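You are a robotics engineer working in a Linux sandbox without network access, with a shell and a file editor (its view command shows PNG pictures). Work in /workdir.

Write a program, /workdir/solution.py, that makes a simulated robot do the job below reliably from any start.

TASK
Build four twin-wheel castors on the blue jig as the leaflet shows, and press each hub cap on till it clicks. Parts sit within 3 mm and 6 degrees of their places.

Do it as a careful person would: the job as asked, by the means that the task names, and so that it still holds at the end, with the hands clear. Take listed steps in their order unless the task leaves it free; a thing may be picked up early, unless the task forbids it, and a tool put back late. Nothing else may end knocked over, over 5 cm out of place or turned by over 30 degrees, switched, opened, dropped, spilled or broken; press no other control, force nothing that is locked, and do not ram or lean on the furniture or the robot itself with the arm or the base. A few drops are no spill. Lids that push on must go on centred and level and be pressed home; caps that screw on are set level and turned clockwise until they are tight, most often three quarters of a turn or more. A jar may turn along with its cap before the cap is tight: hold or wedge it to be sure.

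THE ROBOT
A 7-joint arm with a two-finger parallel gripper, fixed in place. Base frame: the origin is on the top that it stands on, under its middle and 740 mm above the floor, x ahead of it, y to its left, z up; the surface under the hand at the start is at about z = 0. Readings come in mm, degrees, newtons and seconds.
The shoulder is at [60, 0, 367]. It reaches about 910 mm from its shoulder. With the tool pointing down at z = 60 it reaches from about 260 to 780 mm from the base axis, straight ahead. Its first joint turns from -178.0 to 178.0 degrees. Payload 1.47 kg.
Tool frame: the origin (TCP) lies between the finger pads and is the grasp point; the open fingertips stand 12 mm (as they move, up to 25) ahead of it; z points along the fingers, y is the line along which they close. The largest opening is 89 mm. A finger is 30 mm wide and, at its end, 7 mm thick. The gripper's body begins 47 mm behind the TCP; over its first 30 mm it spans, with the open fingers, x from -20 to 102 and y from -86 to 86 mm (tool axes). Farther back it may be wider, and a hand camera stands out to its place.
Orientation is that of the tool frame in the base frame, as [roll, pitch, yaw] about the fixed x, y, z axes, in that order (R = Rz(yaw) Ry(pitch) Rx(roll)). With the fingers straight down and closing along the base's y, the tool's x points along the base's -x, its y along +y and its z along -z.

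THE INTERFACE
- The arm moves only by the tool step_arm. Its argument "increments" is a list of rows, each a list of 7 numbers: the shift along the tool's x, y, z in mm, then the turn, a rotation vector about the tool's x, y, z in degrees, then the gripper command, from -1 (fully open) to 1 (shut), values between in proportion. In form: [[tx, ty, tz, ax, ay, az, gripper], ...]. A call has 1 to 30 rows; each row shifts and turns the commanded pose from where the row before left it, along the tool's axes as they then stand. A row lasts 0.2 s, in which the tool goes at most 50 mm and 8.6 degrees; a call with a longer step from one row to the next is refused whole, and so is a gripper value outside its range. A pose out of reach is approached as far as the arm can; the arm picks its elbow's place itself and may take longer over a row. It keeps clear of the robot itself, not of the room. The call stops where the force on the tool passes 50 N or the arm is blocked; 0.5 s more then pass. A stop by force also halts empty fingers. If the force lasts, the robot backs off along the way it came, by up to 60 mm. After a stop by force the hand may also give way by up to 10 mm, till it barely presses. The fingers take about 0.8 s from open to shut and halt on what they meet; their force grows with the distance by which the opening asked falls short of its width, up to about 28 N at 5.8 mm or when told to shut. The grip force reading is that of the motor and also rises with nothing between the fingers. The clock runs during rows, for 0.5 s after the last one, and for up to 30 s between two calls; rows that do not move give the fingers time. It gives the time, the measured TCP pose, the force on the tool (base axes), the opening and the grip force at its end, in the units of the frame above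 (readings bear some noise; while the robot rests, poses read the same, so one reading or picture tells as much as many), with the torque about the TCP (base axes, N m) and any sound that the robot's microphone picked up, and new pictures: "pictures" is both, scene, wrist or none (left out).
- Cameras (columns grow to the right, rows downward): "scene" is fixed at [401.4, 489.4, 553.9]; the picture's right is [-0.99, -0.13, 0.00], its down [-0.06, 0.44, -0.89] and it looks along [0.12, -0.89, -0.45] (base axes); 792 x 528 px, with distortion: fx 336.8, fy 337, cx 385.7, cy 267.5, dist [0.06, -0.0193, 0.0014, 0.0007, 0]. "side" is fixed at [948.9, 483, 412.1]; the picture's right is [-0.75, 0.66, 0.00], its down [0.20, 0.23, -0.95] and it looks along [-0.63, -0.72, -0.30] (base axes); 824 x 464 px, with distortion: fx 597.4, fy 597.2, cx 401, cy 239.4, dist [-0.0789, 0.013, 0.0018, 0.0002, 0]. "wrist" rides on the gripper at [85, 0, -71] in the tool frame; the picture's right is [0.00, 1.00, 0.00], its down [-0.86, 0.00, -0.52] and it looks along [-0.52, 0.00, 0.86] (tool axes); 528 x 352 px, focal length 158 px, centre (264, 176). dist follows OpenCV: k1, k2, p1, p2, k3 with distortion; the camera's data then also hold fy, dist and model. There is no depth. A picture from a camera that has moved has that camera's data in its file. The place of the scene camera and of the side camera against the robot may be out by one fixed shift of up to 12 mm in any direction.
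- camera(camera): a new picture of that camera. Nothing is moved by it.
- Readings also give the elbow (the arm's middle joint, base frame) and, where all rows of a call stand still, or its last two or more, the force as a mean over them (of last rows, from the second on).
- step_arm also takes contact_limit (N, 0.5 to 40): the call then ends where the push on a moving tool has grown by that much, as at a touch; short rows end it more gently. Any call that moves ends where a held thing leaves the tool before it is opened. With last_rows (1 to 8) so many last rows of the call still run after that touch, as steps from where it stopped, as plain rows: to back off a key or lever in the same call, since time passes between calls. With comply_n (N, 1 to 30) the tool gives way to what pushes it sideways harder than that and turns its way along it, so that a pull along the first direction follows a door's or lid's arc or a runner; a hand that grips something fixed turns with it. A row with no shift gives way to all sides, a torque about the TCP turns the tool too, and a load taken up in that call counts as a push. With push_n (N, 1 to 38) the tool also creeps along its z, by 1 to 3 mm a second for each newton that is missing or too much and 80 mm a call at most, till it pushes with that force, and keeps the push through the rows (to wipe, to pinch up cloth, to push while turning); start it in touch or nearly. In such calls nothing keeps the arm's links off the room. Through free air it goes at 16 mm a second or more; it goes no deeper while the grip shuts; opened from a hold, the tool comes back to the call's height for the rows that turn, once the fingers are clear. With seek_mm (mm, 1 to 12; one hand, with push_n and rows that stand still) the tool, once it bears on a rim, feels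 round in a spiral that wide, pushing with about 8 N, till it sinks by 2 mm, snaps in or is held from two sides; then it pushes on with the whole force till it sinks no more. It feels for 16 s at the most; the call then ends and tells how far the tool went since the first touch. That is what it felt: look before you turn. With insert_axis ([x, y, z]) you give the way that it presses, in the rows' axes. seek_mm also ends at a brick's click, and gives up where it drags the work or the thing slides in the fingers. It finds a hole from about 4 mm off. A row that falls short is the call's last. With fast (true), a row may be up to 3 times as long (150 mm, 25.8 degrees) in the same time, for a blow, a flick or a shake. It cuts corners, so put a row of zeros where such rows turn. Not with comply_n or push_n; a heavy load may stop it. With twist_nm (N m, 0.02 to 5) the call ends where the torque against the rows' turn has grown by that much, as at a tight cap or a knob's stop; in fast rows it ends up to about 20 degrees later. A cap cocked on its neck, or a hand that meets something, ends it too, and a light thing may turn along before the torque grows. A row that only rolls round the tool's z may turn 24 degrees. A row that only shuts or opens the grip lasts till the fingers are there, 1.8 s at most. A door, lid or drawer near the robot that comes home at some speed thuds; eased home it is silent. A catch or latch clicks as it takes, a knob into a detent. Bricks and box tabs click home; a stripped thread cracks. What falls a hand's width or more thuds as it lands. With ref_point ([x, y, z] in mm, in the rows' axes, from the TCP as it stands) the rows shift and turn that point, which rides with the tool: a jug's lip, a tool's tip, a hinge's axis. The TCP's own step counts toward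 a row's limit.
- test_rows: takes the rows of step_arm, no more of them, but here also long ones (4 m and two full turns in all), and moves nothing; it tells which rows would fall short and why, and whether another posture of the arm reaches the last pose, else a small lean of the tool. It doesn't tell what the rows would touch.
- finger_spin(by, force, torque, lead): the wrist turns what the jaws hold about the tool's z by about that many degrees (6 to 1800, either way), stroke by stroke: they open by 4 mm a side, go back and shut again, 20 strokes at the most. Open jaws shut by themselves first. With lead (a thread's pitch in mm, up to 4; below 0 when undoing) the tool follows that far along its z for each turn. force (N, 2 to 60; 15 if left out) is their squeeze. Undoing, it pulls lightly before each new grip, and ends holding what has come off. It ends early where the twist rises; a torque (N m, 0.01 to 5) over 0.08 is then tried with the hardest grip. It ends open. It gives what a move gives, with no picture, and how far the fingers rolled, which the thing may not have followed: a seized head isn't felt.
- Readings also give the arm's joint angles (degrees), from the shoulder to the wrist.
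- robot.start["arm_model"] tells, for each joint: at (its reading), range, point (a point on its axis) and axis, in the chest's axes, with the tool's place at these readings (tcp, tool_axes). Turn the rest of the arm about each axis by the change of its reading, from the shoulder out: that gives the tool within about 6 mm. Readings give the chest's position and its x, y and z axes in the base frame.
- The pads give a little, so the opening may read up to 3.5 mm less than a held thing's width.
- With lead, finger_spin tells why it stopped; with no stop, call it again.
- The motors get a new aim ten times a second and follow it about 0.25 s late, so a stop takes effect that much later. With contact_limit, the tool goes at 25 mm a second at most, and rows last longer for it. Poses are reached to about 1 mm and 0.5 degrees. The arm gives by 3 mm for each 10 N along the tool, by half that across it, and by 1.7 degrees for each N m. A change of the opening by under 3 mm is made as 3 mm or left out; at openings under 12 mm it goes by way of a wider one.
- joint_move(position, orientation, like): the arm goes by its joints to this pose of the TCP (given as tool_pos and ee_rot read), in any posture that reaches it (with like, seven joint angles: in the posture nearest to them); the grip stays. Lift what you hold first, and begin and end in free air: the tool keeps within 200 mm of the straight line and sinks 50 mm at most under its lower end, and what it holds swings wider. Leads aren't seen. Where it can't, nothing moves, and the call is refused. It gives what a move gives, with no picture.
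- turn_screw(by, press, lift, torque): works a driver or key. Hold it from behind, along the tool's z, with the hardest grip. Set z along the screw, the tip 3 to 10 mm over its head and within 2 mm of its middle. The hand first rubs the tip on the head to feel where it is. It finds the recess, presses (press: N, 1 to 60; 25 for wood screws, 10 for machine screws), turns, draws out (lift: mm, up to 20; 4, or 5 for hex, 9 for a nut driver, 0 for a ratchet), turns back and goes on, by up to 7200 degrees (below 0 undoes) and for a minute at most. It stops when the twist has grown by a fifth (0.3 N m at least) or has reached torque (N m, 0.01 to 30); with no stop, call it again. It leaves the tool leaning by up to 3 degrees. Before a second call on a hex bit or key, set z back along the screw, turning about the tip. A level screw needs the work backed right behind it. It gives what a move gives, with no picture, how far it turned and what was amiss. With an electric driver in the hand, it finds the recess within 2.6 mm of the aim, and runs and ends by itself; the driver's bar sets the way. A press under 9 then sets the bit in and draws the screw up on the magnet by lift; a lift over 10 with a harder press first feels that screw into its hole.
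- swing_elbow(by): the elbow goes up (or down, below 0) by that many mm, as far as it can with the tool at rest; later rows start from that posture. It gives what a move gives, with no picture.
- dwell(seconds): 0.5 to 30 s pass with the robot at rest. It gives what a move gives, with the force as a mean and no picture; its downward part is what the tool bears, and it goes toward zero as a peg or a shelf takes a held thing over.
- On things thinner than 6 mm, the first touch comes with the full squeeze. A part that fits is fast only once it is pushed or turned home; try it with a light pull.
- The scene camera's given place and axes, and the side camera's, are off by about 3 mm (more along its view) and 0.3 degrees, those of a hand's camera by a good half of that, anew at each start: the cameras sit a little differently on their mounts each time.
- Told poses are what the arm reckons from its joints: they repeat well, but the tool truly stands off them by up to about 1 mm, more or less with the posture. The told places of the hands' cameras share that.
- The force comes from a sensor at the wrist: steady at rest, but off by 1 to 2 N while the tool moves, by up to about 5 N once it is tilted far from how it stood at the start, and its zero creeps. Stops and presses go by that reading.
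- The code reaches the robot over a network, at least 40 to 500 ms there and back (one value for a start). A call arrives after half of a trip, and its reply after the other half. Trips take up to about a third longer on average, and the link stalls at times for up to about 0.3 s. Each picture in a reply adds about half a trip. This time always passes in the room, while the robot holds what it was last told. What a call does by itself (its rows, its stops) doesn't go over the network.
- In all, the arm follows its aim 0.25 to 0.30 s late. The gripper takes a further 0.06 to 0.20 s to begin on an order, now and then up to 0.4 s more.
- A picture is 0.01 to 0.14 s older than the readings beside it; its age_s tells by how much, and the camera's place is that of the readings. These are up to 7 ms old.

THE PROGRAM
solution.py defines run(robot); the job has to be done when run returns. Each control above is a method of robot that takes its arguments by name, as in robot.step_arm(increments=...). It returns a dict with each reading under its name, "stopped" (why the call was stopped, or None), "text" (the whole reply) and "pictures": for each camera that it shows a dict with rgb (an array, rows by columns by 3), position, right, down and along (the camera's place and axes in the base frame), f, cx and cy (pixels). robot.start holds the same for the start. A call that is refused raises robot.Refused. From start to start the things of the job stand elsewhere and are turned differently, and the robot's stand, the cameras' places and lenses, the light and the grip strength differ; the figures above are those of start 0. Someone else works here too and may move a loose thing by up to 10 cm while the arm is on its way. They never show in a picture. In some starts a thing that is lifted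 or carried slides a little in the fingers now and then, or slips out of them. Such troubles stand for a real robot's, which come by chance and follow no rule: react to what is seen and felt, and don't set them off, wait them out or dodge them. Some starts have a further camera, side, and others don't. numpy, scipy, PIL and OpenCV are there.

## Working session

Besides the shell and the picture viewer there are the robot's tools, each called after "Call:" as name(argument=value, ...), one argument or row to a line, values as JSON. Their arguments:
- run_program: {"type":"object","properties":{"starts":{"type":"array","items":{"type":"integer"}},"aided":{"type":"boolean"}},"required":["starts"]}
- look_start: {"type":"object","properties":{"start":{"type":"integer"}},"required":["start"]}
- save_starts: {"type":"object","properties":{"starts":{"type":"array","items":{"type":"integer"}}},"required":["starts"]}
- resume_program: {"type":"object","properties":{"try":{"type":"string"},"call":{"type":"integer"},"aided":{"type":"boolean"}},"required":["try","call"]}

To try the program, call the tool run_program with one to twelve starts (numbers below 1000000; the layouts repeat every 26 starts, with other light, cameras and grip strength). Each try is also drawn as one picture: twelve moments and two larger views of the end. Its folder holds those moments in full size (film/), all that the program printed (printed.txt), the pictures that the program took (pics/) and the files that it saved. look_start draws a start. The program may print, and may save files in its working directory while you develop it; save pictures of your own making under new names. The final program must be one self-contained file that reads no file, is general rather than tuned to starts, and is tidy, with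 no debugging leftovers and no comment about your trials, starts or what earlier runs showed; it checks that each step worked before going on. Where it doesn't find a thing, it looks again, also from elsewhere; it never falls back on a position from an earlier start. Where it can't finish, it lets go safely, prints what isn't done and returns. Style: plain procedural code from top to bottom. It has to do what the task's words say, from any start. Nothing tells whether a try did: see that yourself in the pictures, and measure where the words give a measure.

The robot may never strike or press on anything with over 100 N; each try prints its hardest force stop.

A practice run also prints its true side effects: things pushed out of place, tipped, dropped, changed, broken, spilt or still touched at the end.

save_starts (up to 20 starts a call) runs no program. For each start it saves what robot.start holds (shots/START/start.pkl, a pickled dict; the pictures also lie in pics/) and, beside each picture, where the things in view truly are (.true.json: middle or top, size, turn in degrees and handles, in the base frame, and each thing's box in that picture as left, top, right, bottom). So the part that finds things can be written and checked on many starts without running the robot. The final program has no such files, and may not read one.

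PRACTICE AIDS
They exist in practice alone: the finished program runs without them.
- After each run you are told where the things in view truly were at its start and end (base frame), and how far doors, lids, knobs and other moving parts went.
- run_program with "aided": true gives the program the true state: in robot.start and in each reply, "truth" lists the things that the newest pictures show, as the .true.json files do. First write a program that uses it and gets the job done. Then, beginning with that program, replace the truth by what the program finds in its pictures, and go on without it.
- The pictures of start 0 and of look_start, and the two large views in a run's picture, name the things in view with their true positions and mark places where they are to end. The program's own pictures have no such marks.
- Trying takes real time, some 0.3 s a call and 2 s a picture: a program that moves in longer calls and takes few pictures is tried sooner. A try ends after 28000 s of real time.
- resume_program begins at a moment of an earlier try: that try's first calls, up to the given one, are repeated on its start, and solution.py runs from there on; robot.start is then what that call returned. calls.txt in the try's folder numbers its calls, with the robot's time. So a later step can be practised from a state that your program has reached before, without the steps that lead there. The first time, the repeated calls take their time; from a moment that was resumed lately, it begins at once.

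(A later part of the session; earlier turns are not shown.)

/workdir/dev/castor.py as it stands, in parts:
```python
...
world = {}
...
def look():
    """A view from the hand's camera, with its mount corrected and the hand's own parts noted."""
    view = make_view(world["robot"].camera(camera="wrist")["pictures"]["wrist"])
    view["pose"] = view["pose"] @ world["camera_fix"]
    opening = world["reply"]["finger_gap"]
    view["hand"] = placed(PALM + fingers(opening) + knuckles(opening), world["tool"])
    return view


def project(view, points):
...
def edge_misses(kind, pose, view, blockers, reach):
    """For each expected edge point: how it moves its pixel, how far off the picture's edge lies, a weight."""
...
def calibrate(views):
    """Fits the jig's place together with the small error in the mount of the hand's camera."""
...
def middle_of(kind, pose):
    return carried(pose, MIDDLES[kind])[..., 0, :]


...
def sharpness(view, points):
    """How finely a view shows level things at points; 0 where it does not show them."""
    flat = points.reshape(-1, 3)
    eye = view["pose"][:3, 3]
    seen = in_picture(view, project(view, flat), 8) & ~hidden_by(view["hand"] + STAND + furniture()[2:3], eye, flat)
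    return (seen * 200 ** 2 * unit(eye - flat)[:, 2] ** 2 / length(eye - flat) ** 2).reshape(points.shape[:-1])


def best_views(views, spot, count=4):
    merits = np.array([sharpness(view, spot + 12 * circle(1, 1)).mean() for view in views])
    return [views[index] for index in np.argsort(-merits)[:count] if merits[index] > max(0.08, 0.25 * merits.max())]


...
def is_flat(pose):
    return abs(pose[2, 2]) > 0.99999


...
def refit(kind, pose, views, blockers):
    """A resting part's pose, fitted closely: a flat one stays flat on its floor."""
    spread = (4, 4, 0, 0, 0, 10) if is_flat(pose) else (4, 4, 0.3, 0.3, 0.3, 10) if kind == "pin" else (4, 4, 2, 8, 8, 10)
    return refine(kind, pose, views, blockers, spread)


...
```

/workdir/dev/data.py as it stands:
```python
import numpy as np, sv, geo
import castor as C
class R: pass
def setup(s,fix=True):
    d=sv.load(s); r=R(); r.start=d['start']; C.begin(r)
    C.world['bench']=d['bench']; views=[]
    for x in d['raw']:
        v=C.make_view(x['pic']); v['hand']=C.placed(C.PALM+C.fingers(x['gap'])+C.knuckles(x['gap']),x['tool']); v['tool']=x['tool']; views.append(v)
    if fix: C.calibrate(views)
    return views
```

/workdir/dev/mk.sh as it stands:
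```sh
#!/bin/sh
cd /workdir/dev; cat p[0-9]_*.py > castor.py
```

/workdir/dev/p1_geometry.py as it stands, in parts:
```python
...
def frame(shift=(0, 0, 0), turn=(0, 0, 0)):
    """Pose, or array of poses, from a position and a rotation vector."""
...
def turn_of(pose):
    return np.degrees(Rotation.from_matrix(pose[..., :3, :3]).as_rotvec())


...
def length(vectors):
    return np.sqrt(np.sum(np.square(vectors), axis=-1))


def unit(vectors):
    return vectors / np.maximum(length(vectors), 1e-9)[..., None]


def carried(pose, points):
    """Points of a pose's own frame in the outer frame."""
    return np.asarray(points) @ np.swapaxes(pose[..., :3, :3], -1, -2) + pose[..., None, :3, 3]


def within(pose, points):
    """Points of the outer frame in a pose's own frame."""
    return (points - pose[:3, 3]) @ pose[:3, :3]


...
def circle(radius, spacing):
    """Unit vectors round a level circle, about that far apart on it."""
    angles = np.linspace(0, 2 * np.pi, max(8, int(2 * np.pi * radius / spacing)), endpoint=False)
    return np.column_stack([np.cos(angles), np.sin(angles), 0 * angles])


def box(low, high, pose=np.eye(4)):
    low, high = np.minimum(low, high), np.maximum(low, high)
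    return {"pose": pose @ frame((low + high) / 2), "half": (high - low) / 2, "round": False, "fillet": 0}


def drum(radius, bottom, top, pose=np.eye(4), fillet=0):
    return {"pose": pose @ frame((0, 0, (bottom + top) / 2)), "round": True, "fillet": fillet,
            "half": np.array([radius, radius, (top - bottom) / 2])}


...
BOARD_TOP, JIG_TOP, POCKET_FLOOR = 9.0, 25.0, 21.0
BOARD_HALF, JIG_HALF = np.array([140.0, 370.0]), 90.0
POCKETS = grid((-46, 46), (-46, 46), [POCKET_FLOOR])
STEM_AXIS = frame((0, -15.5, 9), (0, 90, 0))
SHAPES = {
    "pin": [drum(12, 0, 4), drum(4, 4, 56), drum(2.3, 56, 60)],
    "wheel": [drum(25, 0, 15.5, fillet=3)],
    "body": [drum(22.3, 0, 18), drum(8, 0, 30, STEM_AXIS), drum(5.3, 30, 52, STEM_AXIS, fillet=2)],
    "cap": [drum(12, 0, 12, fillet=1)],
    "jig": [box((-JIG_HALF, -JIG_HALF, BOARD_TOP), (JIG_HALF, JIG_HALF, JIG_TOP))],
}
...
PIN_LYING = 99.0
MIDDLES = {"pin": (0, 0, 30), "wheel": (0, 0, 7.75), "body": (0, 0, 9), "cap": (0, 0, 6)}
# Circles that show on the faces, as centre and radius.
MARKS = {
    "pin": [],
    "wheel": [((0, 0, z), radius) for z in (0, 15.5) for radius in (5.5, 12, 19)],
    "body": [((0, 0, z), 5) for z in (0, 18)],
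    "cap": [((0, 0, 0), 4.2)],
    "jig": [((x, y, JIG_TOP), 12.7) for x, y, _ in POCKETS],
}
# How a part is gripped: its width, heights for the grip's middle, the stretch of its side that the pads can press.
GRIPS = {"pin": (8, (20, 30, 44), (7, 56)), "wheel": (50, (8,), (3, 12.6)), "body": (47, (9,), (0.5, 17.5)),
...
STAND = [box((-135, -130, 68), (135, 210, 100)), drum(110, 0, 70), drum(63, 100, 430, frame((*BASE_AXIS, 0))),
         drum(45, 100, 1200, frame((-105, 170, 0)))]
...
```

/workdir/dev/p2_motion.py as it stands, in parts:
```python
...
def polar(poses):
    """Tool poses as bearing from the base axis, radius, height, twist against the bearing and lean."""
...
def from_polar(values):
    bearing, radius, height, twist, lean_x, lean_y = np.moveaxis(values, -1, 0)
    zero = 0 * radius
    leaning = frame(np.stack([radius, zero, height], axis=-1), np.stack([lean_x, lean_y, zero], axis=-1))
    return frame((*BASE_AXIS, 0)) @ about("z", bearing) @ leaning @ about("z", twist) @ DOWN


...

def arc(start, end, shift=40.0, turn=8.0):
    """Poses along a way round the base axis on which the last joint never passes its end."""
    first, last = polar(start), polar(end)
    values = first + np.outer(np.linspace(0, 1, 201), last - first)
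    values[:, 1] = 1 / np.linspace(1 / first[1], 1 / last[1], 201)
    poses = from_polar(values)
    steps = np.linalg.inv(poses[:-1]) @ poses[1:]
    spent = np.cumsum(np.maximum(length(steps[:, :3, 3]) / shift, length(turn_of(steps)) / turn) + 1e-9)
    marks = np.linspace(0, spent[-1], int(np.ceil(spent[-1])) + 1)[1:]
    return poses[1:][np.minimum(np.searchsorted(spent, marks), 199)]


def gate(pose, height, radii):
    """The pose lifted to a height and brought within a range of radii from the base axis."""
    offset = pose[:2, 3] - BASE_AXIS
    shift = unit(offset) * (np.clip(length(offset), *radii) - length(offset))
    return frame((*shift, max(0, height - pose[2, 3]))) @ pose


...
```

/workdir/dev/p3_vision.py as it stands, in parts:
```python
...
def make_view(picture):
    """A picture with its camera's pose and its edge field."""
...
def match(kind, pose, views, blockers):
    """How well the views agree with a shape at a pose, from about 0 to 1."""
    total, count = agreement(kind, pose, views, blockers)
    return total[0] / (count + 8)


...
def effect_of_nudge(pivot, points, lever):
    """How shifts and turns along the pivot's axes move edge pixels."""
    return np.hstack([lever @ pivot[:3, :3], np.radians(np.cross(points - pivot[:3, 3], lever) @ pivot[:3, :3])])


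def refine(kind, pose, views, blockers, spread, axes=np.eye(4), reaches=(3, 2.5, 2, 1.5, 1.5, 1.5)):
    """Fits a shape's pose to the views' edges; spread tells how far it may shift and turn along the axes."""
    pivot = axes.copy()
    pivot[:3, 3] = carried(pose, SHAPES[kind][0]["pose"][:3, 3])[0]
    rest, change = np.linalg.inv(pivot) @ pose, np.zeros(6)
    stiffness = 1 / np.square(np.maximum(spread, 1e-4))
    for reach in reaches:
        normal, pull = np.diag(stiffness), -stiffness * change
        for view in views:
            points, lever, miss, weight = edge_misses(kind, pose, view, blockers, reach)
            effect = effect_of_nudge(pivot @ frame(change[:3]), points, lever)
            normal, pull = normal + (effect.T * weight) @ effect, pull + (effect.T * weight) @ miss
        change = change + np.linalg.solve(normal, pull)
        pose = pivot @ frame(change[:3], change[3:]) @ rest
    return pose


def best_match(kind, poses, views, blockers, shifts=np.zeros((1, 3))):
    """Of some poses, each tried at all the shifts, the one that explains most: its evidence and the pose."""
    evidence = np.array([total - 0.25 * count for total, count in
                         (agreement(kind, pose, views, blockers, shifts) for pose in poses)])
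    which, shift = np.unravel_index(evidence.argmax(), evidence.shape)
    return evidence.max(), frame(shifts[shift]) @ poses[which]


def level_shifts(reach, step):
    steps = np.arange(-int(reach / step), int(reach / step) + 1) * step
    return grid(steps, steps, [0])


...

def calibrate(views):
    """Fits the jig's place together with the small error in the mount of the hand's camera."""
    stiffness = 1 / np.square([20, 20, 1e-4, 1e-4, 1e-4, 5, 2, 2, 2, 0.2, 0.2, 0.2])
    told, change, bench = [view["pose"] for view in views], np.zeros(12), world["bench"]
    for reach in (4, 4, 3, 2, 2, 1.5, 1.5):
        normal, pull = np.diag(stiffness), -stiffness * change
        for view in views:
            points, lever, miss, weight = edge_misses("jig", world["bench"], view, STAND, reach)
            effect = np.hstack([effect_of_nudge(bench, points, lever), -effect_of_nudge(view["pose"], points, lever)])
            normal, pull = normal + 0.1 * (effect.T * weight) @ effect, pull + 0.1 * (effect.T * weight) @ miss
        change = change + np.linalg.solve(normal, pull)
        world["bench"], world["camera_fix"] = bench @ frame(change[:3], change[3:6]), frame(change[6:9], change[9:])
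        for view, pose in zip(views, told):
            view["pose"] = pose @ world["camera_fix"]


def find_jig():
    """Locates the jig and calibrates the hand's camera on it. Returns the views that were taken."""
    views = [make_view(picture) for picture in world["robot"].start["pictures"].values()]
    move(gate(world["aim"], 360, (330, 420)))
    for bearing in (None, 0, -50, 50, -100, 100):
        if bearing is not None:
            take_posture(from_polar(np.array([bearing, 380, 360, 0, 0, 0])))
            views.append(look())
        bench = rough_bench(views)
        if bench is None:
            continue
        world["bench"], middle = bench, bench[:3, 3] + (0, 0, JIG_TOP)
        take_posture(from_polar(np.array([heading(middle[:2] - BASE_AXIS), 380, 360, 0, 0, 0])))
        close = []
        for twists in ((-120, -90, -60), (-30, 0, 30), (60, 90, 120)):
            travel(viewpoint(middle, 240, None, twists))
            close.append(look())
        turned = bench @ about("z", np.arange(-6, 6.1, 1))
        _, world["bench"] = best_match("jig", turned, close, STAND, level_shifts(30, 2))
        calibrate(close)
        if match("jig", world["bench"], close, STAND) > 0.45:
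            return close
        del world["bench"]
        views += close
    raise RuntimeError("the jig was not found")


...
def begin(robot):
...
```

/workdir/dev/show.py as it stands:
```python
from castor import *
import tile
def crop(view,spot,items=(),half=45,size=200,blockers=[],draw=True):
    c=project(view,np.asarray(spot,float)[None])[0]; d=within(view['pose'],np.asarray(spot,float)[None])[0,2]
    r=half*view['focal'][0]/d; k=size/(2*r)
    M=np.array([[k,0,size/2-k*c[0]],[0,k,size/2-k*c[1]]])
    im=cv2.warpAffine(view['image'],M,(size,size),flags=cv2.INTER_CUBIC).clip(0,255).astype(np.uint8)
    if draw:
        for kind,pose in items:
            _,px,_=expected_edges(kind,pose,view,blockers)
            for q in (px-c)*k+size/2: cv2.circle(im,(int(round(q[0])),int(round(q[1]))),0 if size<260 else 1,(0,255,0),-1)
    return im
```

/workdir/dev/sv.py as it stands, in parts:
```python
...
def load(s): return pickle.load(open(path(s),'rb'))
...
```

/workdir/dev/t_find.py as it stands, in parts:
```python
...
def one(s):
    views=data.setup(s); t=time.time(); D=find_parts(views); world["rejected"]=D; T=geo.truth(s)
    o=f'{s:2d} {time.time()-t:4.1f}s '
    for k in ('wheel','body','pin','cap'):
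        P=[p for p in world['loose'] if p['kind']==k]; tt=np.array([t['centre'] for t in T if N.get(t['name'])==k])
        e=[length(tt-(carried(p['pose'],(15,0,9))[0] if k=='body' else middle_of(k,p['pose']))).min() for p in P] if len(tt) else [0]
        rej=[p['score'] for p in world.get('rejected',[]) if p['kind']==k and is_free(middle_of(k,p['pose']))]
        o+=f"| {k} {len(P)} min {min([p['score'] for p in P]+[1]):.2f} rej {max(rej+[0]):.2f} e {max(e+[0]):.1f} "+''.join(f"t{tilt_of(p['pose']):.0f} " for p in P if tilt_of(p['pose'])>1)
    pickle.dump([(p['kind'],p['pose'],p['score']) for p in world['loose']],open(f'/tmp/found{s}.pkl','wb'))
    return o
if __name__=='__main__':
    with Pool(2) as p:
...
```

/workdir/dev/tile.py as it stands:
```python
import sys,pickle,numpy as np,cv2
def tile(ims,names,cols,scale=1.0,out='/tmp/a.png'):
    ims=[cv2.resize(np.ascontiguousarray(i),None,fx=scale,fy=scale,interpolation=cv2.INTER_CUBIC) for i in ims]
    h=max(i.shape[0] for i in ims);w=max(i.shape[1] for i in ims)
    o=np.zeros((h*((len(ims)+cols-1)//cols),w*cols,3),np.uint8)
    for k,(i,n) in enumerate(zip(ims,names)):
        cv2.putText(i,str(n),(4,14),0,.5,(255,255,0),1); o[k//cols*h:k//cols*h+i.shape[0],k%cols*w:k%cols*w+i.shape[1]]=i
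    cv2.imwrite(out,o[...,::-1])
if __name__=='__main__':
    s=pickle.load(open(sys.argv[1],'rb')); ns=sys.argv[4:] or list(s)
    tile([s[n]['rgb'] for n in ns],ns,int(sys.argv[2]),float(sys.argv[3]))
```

```bash
cd /workdir/dev; python - <<'EOF'
s=open('p2_motion.py').read()
old=s[s.index('def arc('):s.index('def gate(')]
new='''def arc(start, end, shift=40.0, turn=8.0):
    """Poses along a way round the base axis on which the last joint never passes its end."""
    first, last = polar(start), polar(end)

    def poses_at(shares):
        values = first + np.outer(shares, last - first)
        values[:, 1] = 1 / ((1 - shares) / first[1] + shares / last[1])
        return from_polar(values)

    shares = np.linspace(0, 1, 101)
    poses = poses_at(shares)
    steps = np.linalg.inv(poses[:-1]) @ poses[1:]
    spent = np.cumsum([0, *np.maximum(length(steps[:, :3, 3]) / shift, length(turn_of(steps)) / turn) + 1e-9])
    return poses_at(np.interp(np.linspace(0, spent[-1], int(np.ceil(spent[-1])) + 1)[1:], spent, shares))


'''
open('p2_motion.py','w').write(s.replace(old,new))
EOF
./mk.sh; cat > t_c.py <<'EOF'
from show import *
import data,geo,pickle,glob,sys
ims=[];ns=[]
for run,idx in (('013_start18',(2,3,1)),('013_start2',(0,)),('013_start10',(4,3))):
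    d=pickle.load(open(f'/workdir/runs/{run}/stock.pkl','rb')); r=data.R(); r.start=d['start']; begin(r); world['bench']=d['bench']
    for i in idx:
        a,b,dd,p=d['log'][i]
        for x in d['raw'][a:b]:
            v=make_view(x['pic']); v['pose']=v['pose']@d['fix']
            for dr in (0,1): ims.append(crop(v,middle_of(p['kind'],p['pose']),[(p['kind'],p['pose'])],draw=dr,half=35,size=260)); ns.append(f"{run} {match(p['kind'],p['pose'],[v],[]):.2f}")
        while len(ims)%6: ims.append(np.zeros((260,260,3),np.uint8)); ns.append('')
tile.tile(ims,ns,6)
EOF
python t_c.py
```

```text
(no output)
```

View /tmp/a.png

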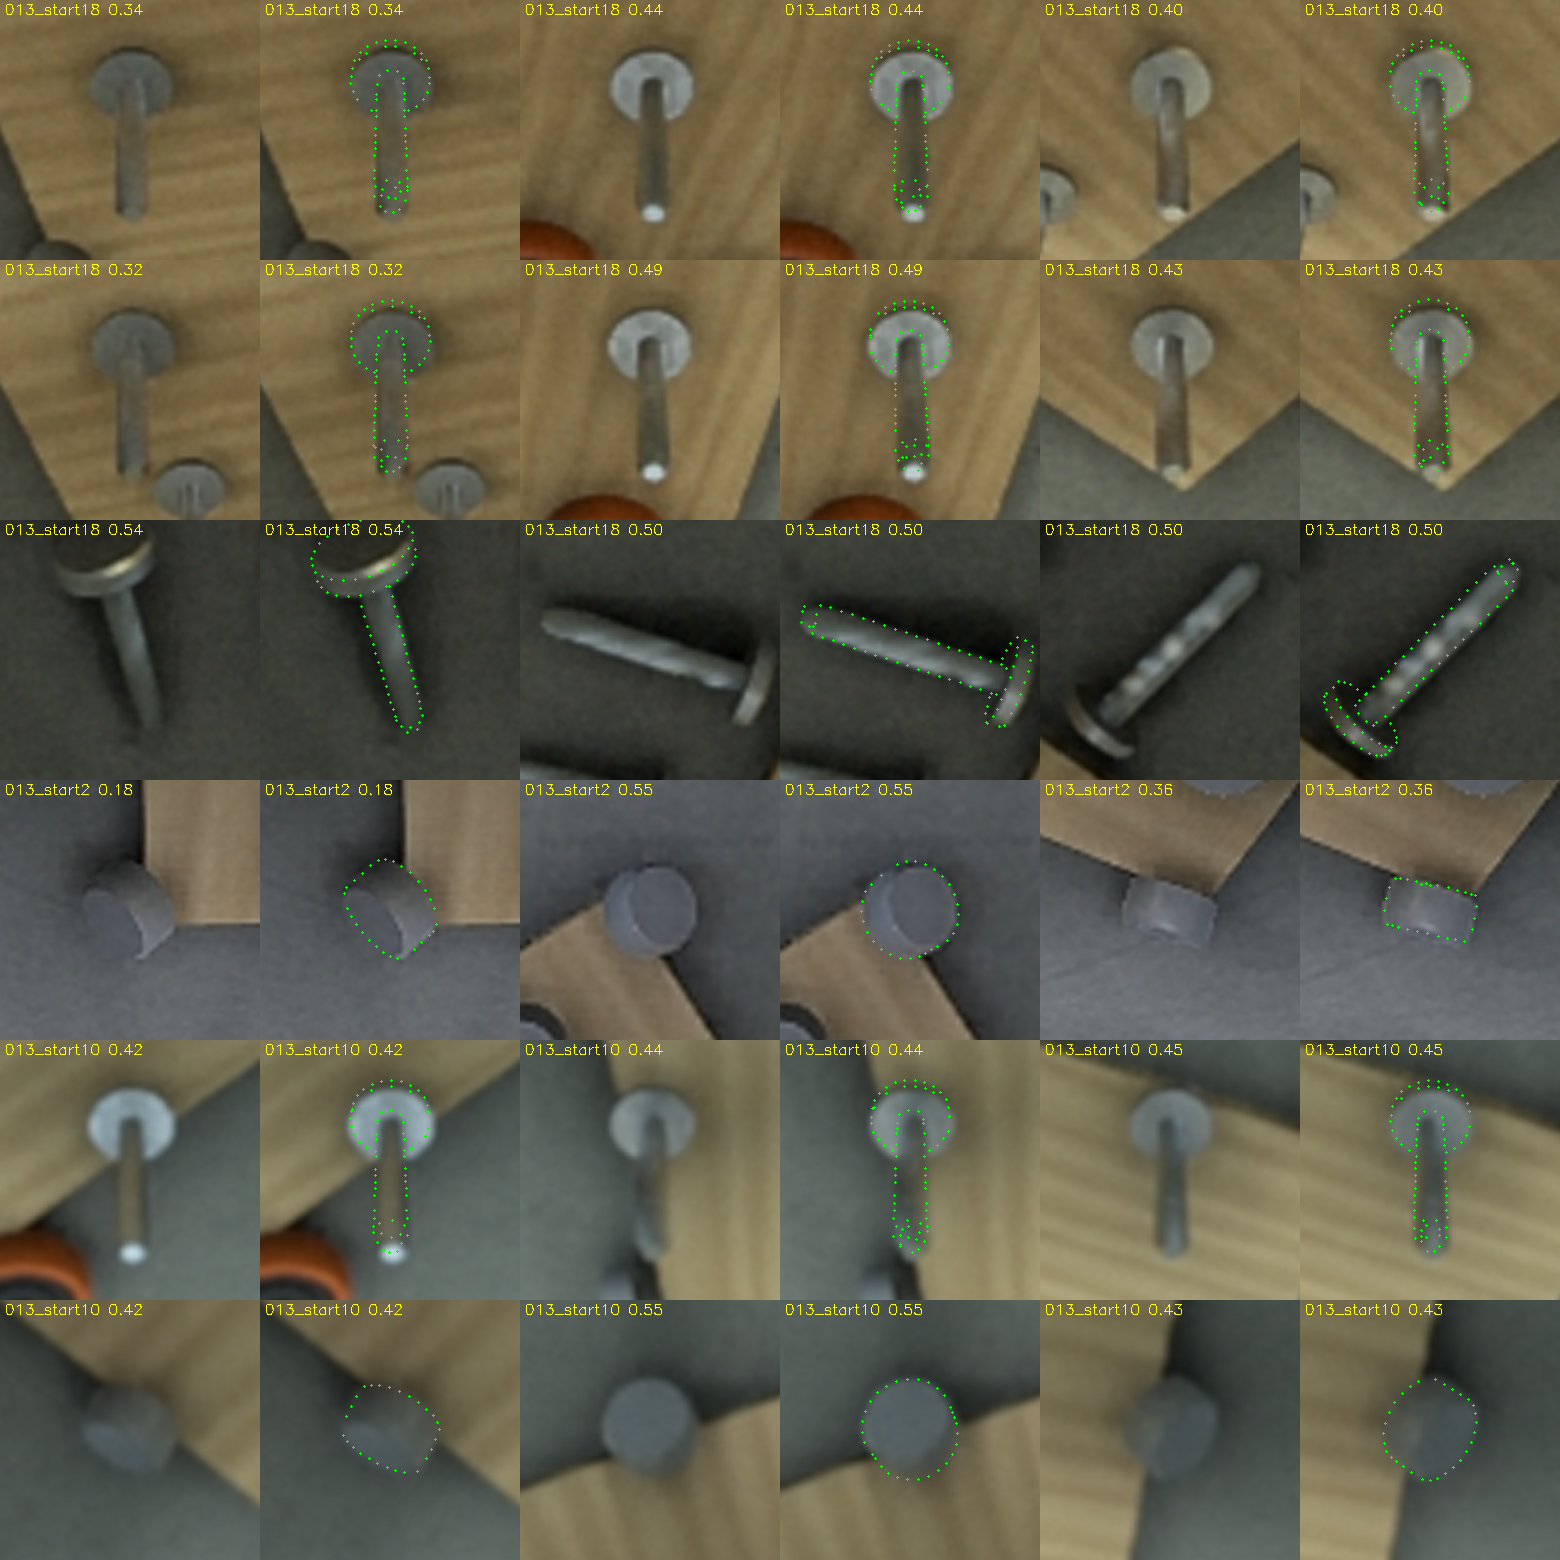

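```bash
cd /workdir/dev; python - <<'EOF'
s=open('p1_geometry.py').read()
s=s.replace('"jig": [box((-JIG_HALF, -JIG_HALF, BOARD_TOP), (JIG_HALF, JIG_HALF, JIG_TOP))],','"jig": [box((-89.6, -89.6, BOARD_TOP), (89.6, 89.6, JIG_TOP - 1))],')
open('p1_geometry.py','w').write(s)
EOF
./mk.sh; cat > fit_centres.py <<'EOF'
# bundle adjustment on centres of round features
from castor import *
import data, pickle, geo
from scipy.optimize import least_squares
def centre_obs(view,c,radii,blockers):
    eye=view['pose'][:3,3]; rows=[];rhs=[];W=[]
    import castor as C
    C.SHAPES['t']=[drum(0.01,-.01,0)]; C.MARKS['t']=[((0,0,0),r) for r in radii]
    pose=frame(c); d=np.zeros(2)
    for reach in (2.5,1.5,1.5):
        pts,lever,miss,w=edge_misses('t',pose,view,blockers,reach)
        if len(pts)<8: return None
        rad=length(pts-pose[:3,3]); k=rad>1; pts,lever,miss,w,rad=pts[k],lever[k],miss[k],w[k],rad[k]
        if len(pts)<8 or length(unit(pts-pose[:3,3]).mean(0))>0.3: return None
        A=np.c_[lever[:,:2],np.array([np.abs(rad-r)<.1 for r in radii]).T*np.sum(lever*unit(pts-pose[:3,3]),1)[:,None]]
        x=np.linalg.solve((A.T*w)@A+1e-2*np.eye(A.shape[1]),(A.T*w)@miss); pose=frame((*x[:2],0))@pose
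    return project(view,pose[None,:3,3])[0],x[2:]
if __name__=='__main__':
  Z=[];F=[];RR=[]
  for s in range(26):
    views=data.setup(s); fixall=world['camera_fix']; bench=world['bench']
    feats=[('pocket',c,[12.7]) for c in carried(bench,POCKETS+(0,0,4))]
    for k,p,sc in pickle.load(open(f'/tmp/found{s}.pkl','rb')):
        if k=='wheel' and is_flat(p) and abs(p[2,3]-9)<.1: feats.append(('wheel',p[:3,3]+(0,0,15.5),[5.5,12,19]))
        if k=='body' and is_flat(p): feats.append(('body',p[:3,3]+(0,0,18),[5]))
    obs=[]
    for i,(n,c,r) in enumerate(feats):
        for j,v in enumerate(views):
            if sharpness(v,c[None])[0]>0.25:
                o=centre_obs(v,c,r,STAND)
                if o is not None:
                    obs.append((i,j,o[0]))
                    if n=='wheel': RR.append(o[1])
    told=[v['pose']@np.linalg.inv(fixall) for v in views]
    def res(x):
        X=x[6:].reshape(-1,3); fx=frame(x[:3],x[3:6])
        P=[project(dict(v,pose=t@fx),X) for v,t in zip(views,told)]
        return np.r_[np.concatenate([P[j][i]-o for i,j,o in obs])/.3,x[:6]/[3,3,4,.2,.2,.2],(X-X0).ravel()/20]
    X0=np.array([f[1] for f in feats]); r=least_squares(res,np.r_[np.zeros(6),X0.ravel()],loss='soft_l1'); X=r.x[6:].reshape(-1,3)
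    z=[np.median([x[2] for x,f in zip(X,feats) if f[0]==n]) for n in ('pocket','wheel','body')]
    sp=length(X[:4,:2]-X[:4,:2].mean(0)).mean()/2**.5
    v3=data.setup(s,False)[:3]; calibrate(v3)
    Z.append(z+[sp]); F.append(np.r_[r.x[:6],fixall[:3,3],world['camera_fix'][:3,3]])
    print(s,len(obs),np.round(Z[-1],1),F[-1].round(1),(np.median(np.abs(r.fun[:2*len(obs)]))*.3).round(2))
  print(np.mean(Z,0).round(2),np.std(Z,0).round(2),np.mean(F,0).round(2),np.std(F,0).round(2),np.median(RR,0))
EOF
OMP_NUM_THREADS=1 python fit_centres.py
```

```text
0 44 [26.2 24.9 26.8 46. ] [-0.3  0.3  1.   0.1  0.  -0.1 -0.3 -0.   1.3 -0.2  0.3 -0.6] 0.05
1 58 [25.7 24.  27.  46. ] [-1.1  0.4 -0.3  0.3 -0.  -0.1 -1.5  0.3 -0.4 -1.1  0.1 -2.6] 0.06
2 53 [23.1 21.6 24.4 46. ] [ 0.5 -1.2 -1.5 -0.1 -0.2 -0.1  0.1  0.2 -4.1 -0.3  0.4 -5. ] 0.05
3 53 [27.5 25.8 28.4 45.9] [-0.   1.9 -1.6  0.1  0.1  0.2 -0.   0.9 -0.6  0.3  1.6 -2.4] 0.07
4 57 [25.4 23.6 26.4 46.1] [ 1.3 -0.   3.8 -0.1 -0.1 -0.2  0.4  0.8  2.3  0.5  0.7  1.1] 0.08
5 60 [25.2 23.7 26.6 45.9] [-0.6 -0.2  0.9  0.1  0.   0.  -1.   0.2 -0.2 -0.4  0.3 -1.9] 0.05
6 45 [24.7 23.2 26.2 46. ] [ 0.5  1.4 -2.3  0.1 -0.  -0.   0.4  1.5 -4.   0.3  1.5 -4.4] 0.07
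7 58 [24.8 23.4 26.3 46. ] [ 0.4  1.7  2.8 -0.   0.  -0.2  0.1  1.9  1.6  0.2  2.1 -0.3] 0.05
8 57 [26.6 25.1 27.9 45.9] [ 0.8 -0.9 -1.2 -0.2 -0.1 -0.   0.5  0.  -0.8  0.2  0.4 -2.2] 0.09
9 49 [25.  23.2 26.5 46. ] [ 0.9 -0.4 -0.3 -0.   0.2 -0.   1.1  0.3 -1.8  1.3  0.5 -3. ] 0.05
10 64 [25.5 23.9 26.5 46. ] [ 0.2 -0.1 -0.8  0.1 -0.1  0.2 -0.2 -0.2 -1.5  0.1  0.3 -3.7] 0.06
11 61 [24.3 22.3 25.4 46. ] [-0.9 -0.3 -3.2 -0.4  0.1 -0.1 -0.1  1.2 -4.1 -0.5  1.6 -5. ] 0.09
12 55 [25.9 24.2 27.6 45.9] [-0.  -0.1 -0.  -0.1  0.  -0.1 -0.5  0.7 -0.7 -0.1  0.8 -2.3] 0.08
13 52 [25.  23.2 26.5 46. ] [ 1.2  0.6 -0.3 -0.1  0.  -0.1  1.1  0.5 -1.3  0.9  1.4 -3. ] 0.06
14 60 [24.9 23.7 26.6 46. ] [ 0.6  0.6 -0.8  0.1  0.  -0.   0.3  0.7 -1.8  0.6  0.8 -3.5] 0.09
15 55 [25.2 23.8 26.7 46. ] [ 1.5 -1.3  0.   0.2  0.2 -0.3  1.2 -0.8 -0.7  1.4 -1.2 -2.2] 0.06
16 53 [26.  24.3 27.8 46. ] [ 1.3 -0.6 -0.6 -0.2 -0.1  0.2  0.3  0.2 -0.4  0.4  0.8 -2.5] 0.1
17 50 [23.9 22.3 25.4 46.1] [ 1.3  0.4  0.5  0.  -0.   0.   0.9  1.  -2.2  0.8  0.9 -2.8] 0.05
18 57 [24.4 22.6 25.7 46. ] [-1.3 -0.4 -0.5 -0.1 -0.1  0.2 -1.4  0.  -2.  -1.3  0.9 -3.6] 0.07
19 59 [24.8 23.2 25.6 45.9] [ 1.1  2.1 -0.6  0.2  0.  -0.2  0.7  1.8 -2.4  0.7  2.  -4.1] 0.05
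20 51 [25.4 23.8 27.3 46. ] [-0.2 -0.7 -0.2 -0.1  0.   0.  -0.4  0.2 -0.4 -0.1  0.1 -2.2] 0.07
21 56 [25.6 23.6 26.1 45.9] [-0.5  0.6  2.1  0.1 -0.  -0.  -1.   1.   1.1 -0.5  0.8 -0.6] 0.05
22 57 [25.1 23.1 25.8 45.8] [-0.  -1.2  1.9  0.1 -0.   0.1 -0.6 -0.5  0.3 -0.1 -0.3 -1.4] 0.1
23 59 [27.2 25.9 28.4 46. ] [-0.5  0.   1.   0.   0.1  0.2 -0.7 -0.2  2.   0.   0.2 -0.2] 0.06
24 53 [24.5 22.9 25.9 46. ] [ 0.7 -1.1  1.1 -0.1  0.1  0.1  0.6 -0.2 -0.7  1.   0.2 -2.3] 0.04
25 58 [25.3 23.5 26.5 45.9] [ 0.7  0.1  1.2  0.1 -0.1 -0.1 -0.2  0.6  0.   0.2  0.3 -1.7] 0.06
[25.28 23.65 26.55 45.98] [0.94 0.99 0.93 0.06] [ 0.28  0.06  0.09  0.01  0.   -0.02 -0.    0.46 -0.83  0.16  0.67 -2.4 ] [0.78 0.92 1.52 0.13 0.09 0.14 0.74 0.66 1.7  0.63 0.7  1.46] [-0.63618094 -0.54390981  0.5183679 ]
```

```bash
cd /workdir/dev; python - <<'EOF'
s=open('p3_vision.py').read()
old=s[s.index('def calibrate('):s.index('def find_jig(')]
new='''def calibrate(views):
    """Fits the jig's place together with the small error in the mount of the hand's camera, by the pockets."""
    stiffness = 1 / np.square([5, 5, 1e-4, 1e-4, 1e-4, 2, 1.5, 1.5, 2, 0.15, 0.15, 0.15])
    bench, fix = world["bench"], world["camera_fix"]
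    told = [view["pose"] @ np.linalg.inv(fix) for view in views]
    change = np.concatenate([np.zeros(6), fix[:3, 3], turn_of(fix)])
    for reach in (3, 3, 2, 1.5, 1.5, 1.5):
        normal, pull = np.diag(stiffness), -stiffness * change
        for view, pocket in itertools.product(views, world["bench"] @ frame(POCKETS)):
            if sharpness(view, carried(pocket, 14 * circle(1, 1))).min() > 0.2:
                points, lever, miss, weight = edge_misses("pocket", pocket, view, [], reach)
                effect = np.hstack([effect_of_nudge(bench, points, lever), -effect_of_nudge(view["pose"], points, lever)])
                normal, pull = normal + 0.5 * (effect.T * weight) @ effect, pull + 0.5 * (effect.T * weight) @ miss
        change = change + np.linalg.solve(normal, pull)
        world["bench"], world["camera_fix"] = bench @ frame(change[:3], change[3:6]), frame(change[6:9], change[9:])
        for view, pose in zip(views, told):
            view["pose"] = pose @ world["camera_fix"]


'''
s=s.replace(old,new)
s=s.replace('''        _, world["bench"] = best_match("jig", turned, close, STAND, level_shifts(30, 2))
        calibrate(close)
        if match("jig", world["bench"], close, STAND) > 0.45:
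            return close''','''        bench = best_match("jig", turned, close, STAND, level_shifts(30, 2))[1]
        world["bench"] = refine("jig", bench, close, STAND, (5, 5, 0, 0, 0, 2))
        if match("jig", world["bench"], close, STAND) > 0.45:
            calibrate(close)
            return close''')
s=s.replace('''    pivot[:3, 3] = carried(pose, SHAPES[kind][0]["pose"][:3, 3])[0]''','''    pivot[:3, 3] = middle_of(kind, pose)''')
open('p3_vision.py','w').write(s)
s=open('p1_geometry.py').read()
s=s.replace('''JIG_TOP - 1))],
''','''JIG_TOP - 1))],
    "pocket": [],
''').replace('''for x, y, _ in POCKETS],
''','''for x, y, _ in POCKETS],
    "pocket": [((0, 0, JIG_TOP - POCKET_FLOOR), 12.7)],
''').replace('"cap": (0, 0, 6)}','"cap": (0, 0, 6),\n           "jig": (0, 0, 0), "pocket": (0, 0, 0)}')
open('p1_geometry.py','w').write(s)
EOF
./mk.sh; cat > fit_dims.py <<'EOF'
from castor import *
import data,pickle,collections,sys
acc=collections.defaultdict(lambda:[np.zeros((2,2)),np.zeros(2),0,0]); F=[]
for s in range(26):
    views=data.setup(s); F.append(world['camera_fix'][:3,3]); v3=data.setup(s,False)[:3]; calibrate(v3); F[-1]=np.r_[F[-1],world['camera_fix'][:3,3]]; views=data.setup(s)
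    for k,p,sc in pickle.load(open(f'/tmp/found{s}.pkl','rb')):
        if not is_flat(p) or sc<.5: continue
        vs=best_views(views,p[:3,3],5); p=refit(k,p,vs,STAND)
        for v in vs:
            pts,lever,miss,w=edge_misses(k,p,v,STAND,1.5)
            if not len(pts): continue
            loc=within(p,pts); L=lever@p[:3,:3]; r=length(loc[:,:2])
            for q,l,m,ww,rr in zip(loc,L,miss,w,r):
                st=within(STEM_AXIS,q[None])[0]
                if k=='body' and rr>22.5:
                    key=(k,'stem',int(round(length(st[:2]))),int(st[2]//5*5) ); ax=STEM_AXIS[:3,:3]; e=np.array([l@ax@unit(st*(1,1,0)),l@ax[:,2]])
                else:
                    key=(k,'',int(round(rr)),int(round(q[2]/4)*4) if q[2]<20 or q[2]>54 else 30); e=np.array([l@unit(q*(1,1,0)),l[2]])
                a=acc[key]; a[0]+=ww*np.outer(e,e); a[1]+=ww*e*m; a[2]+=ww; a[3]+=1
print(np.mean(F,0).round(2),np.std(F,0).round(2),np.std(np.array(F)[:,:3]-np.array(F)[:,3:],0).round(2))
for k in sorted(acc):
    a=acc[k]
    if a[3]>250: print(k,a[3],'w %.2f'%(a[2]/a[3]),'dr,dz',np.linalg.solve(a[0]+np.eye(2)*3,a[1]).round(2),'dr only %.2f'%(a[1][0]/a[0][0,0]))
EOF
OMP_NUM_THREADS=1 python fit_dims.py
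```

```text
[ 0.27 -0.1   0.37  0.17 -0.19  0.61] [0.71 0.76 1.73 0.65 0.72 1.57] [0.17 0.2  0.29]
('body', '', 5, 16) 3807 w 0.55 dr,dz [-0.12 -0.12] dr only -0.10
('body', '', 5, 20) 443 w 0.57 dr,dz [-0.06 -0.06] dr only -0.06
('body', '', 22, 0) 8405 w 0.77 dr,dz [0.21 0.58] dr only 0.01
('body', '', 22, 4) 252 w 0.70 dr,dz [0.2  0.03] dr only 0.21
('body', '', 22, 8) 269 w 0.74 dr,dz [ 0.22 -0.  ] dr only 0.23
('body', '', 22, 12) 318 w 0.65 dr,dz [0.31 0.  ] dr only 0.32
('body', '', 22, 16) 16518 w 0.52 dr,dz [ 0.08 -0.46] dr only 0.02
('body', '', 22, 20) 1900 w 0.53 dr,dz [ 0.08 -0.42] dr only 0.02
('body', 'stem', 4, 50) 1026 w 0.30 dr,dz [ 0.7  -0.18] dr only 0.40
('body', 'stem', 5, 30) 595 w 0.28 dr,dz [-0.03 -0.05] dr only -0.03
('body', 'stem', 5, 35) 1454 w 0.47 dr,dz [ 0.08 -0.  ] dr only 0.08
('body', 'stem', 5, 40) 750 w 0.50 dr,dz [ 0.04 -0.  ] dr only 0.04
('body', 'stem', 5, 45) 1372 w 0.48 dr,dz [-0.04  0.  ] dr only -0.04
('body', 'stem', 5, 50) 778 w 0.48 dr,dz [0.01 0.36] dr only 0.17
('body', 'stem', 8, 0) 388 w 0.31 dr,dz [ 0.48 -0.15] dr only 0.49
('body', 'stem', 8, 10) 498 w 0.48 dr,dz [ 0.52 -0.  ] dr only 0.53
('body', 'stem', 8, 15) 770 w 0.53 dr,dz [0.44 0.  ] dr only 0.44
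('body', 'stem', 8, 20) 559 w 0.57 dr,dz [ 0.32 -0.  ] dr only 0.33
('body', 'stem', 8, 25) 2314 w 0.53 dr,dz [0.26 0.38] dr only 0.31
('body', 'stem', 8, 30) 1958 w 0.50 dr,dz [0.19 0.41] dr only 0.36
('cap', '', 12, 0) 2263 w 0.68 dr,dz [-0.11 -0.26] dr only -0.02
('cap', '', 12, 4) 523 w 0.60 dr,dz [-0.02 -0.  ] dr only -0.02
('cap', '', 12, 12) 2667 w 0.32 dr,dz [-0.16 -0.71] dr only -0.36
('pin', '', 2, 56) 697 w 0.34 dr,dz [-0.2   0.14] dr only -0.21
('pin', '', 2, 60) 798 w 0.52 dr,dz [-0.12 -0.31] dr only -0.11
('pin', '', 4, 4) 1227 w 0.53 dr,dz [-0.24  0.48] dr only -0.33
('pin', '', 4, 8) 266 w 0.65 dr,dz [-0.1  0. ] dr only -0.11
('pin', '', 4, 12) 274 w 0.63 dr,dz [-0.13  0.  ] dr only -0.14
('pin', '', 4, 16) 474 w 0.63 dr,dz [-0.12 -0.  ] dr only -0.12
('pin', '', 4, 30) 3292 w 0.69 dr,dz [-0.11 -0.  ] dr only -0.11
('pin', '', 4, 56) 1451 w 0.40 dr,dz [-0.01 -0.2 ] dr only -0.01
('pin', '', 12, 0) 2986 w 0.57 dr,dz [-0.07  0.3 ] dr only -0.15
('pin', '', 12, 4) 3201 w 0.65 dr,dz [0.01 0.39] dr only 0.02
('wheel', '', 5, 16) 4265 w 0.46 dr,dz [-0.37 -0.38] dr only -0.32
('wheel', '', 6, 16) 4393 w 0.46 dr,dz [-0.37 -0.33] dr only -0.33
('wheel', '', 12, 16) 19417 w 0.35 dr,dz [-0.18 -0.23] dr only -0.11
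('wheel', '', 19, 16) 30043 w 0.62 dr,dz [ 0.39 -0.78] dr only 0.23
('wheel', '', 24, 0) 2226 w 0.82 dr,dz [0.11 0.11] dr only 0.03
('wheel', '', 24, 16) 6142 w 0.40 dr,dz [-0.51  0.17] dr only -0.36
('wheel', '', 25, 0) 7192 w 0.80 dr,dz [-0.35 -0.59] dr only -0.07
('wheel', '', 25, 4) 9810 w 0.70 dr,dz [-0.14  0.62] dr only -0.22
('wheel', '', 25, 8) 1066 w 0.76 dr,dz [ 0.02 -0.  ] dr only 0.02
('wheel', '', 25, 12) 14313 w 0.65 dr,dz [ 0.13 -0.61] dr only -0.03
('wheel', '', 25, 16) 2078 w 0.49 dr,dz [-0.21 -0.2 ] dr only -0.34
```

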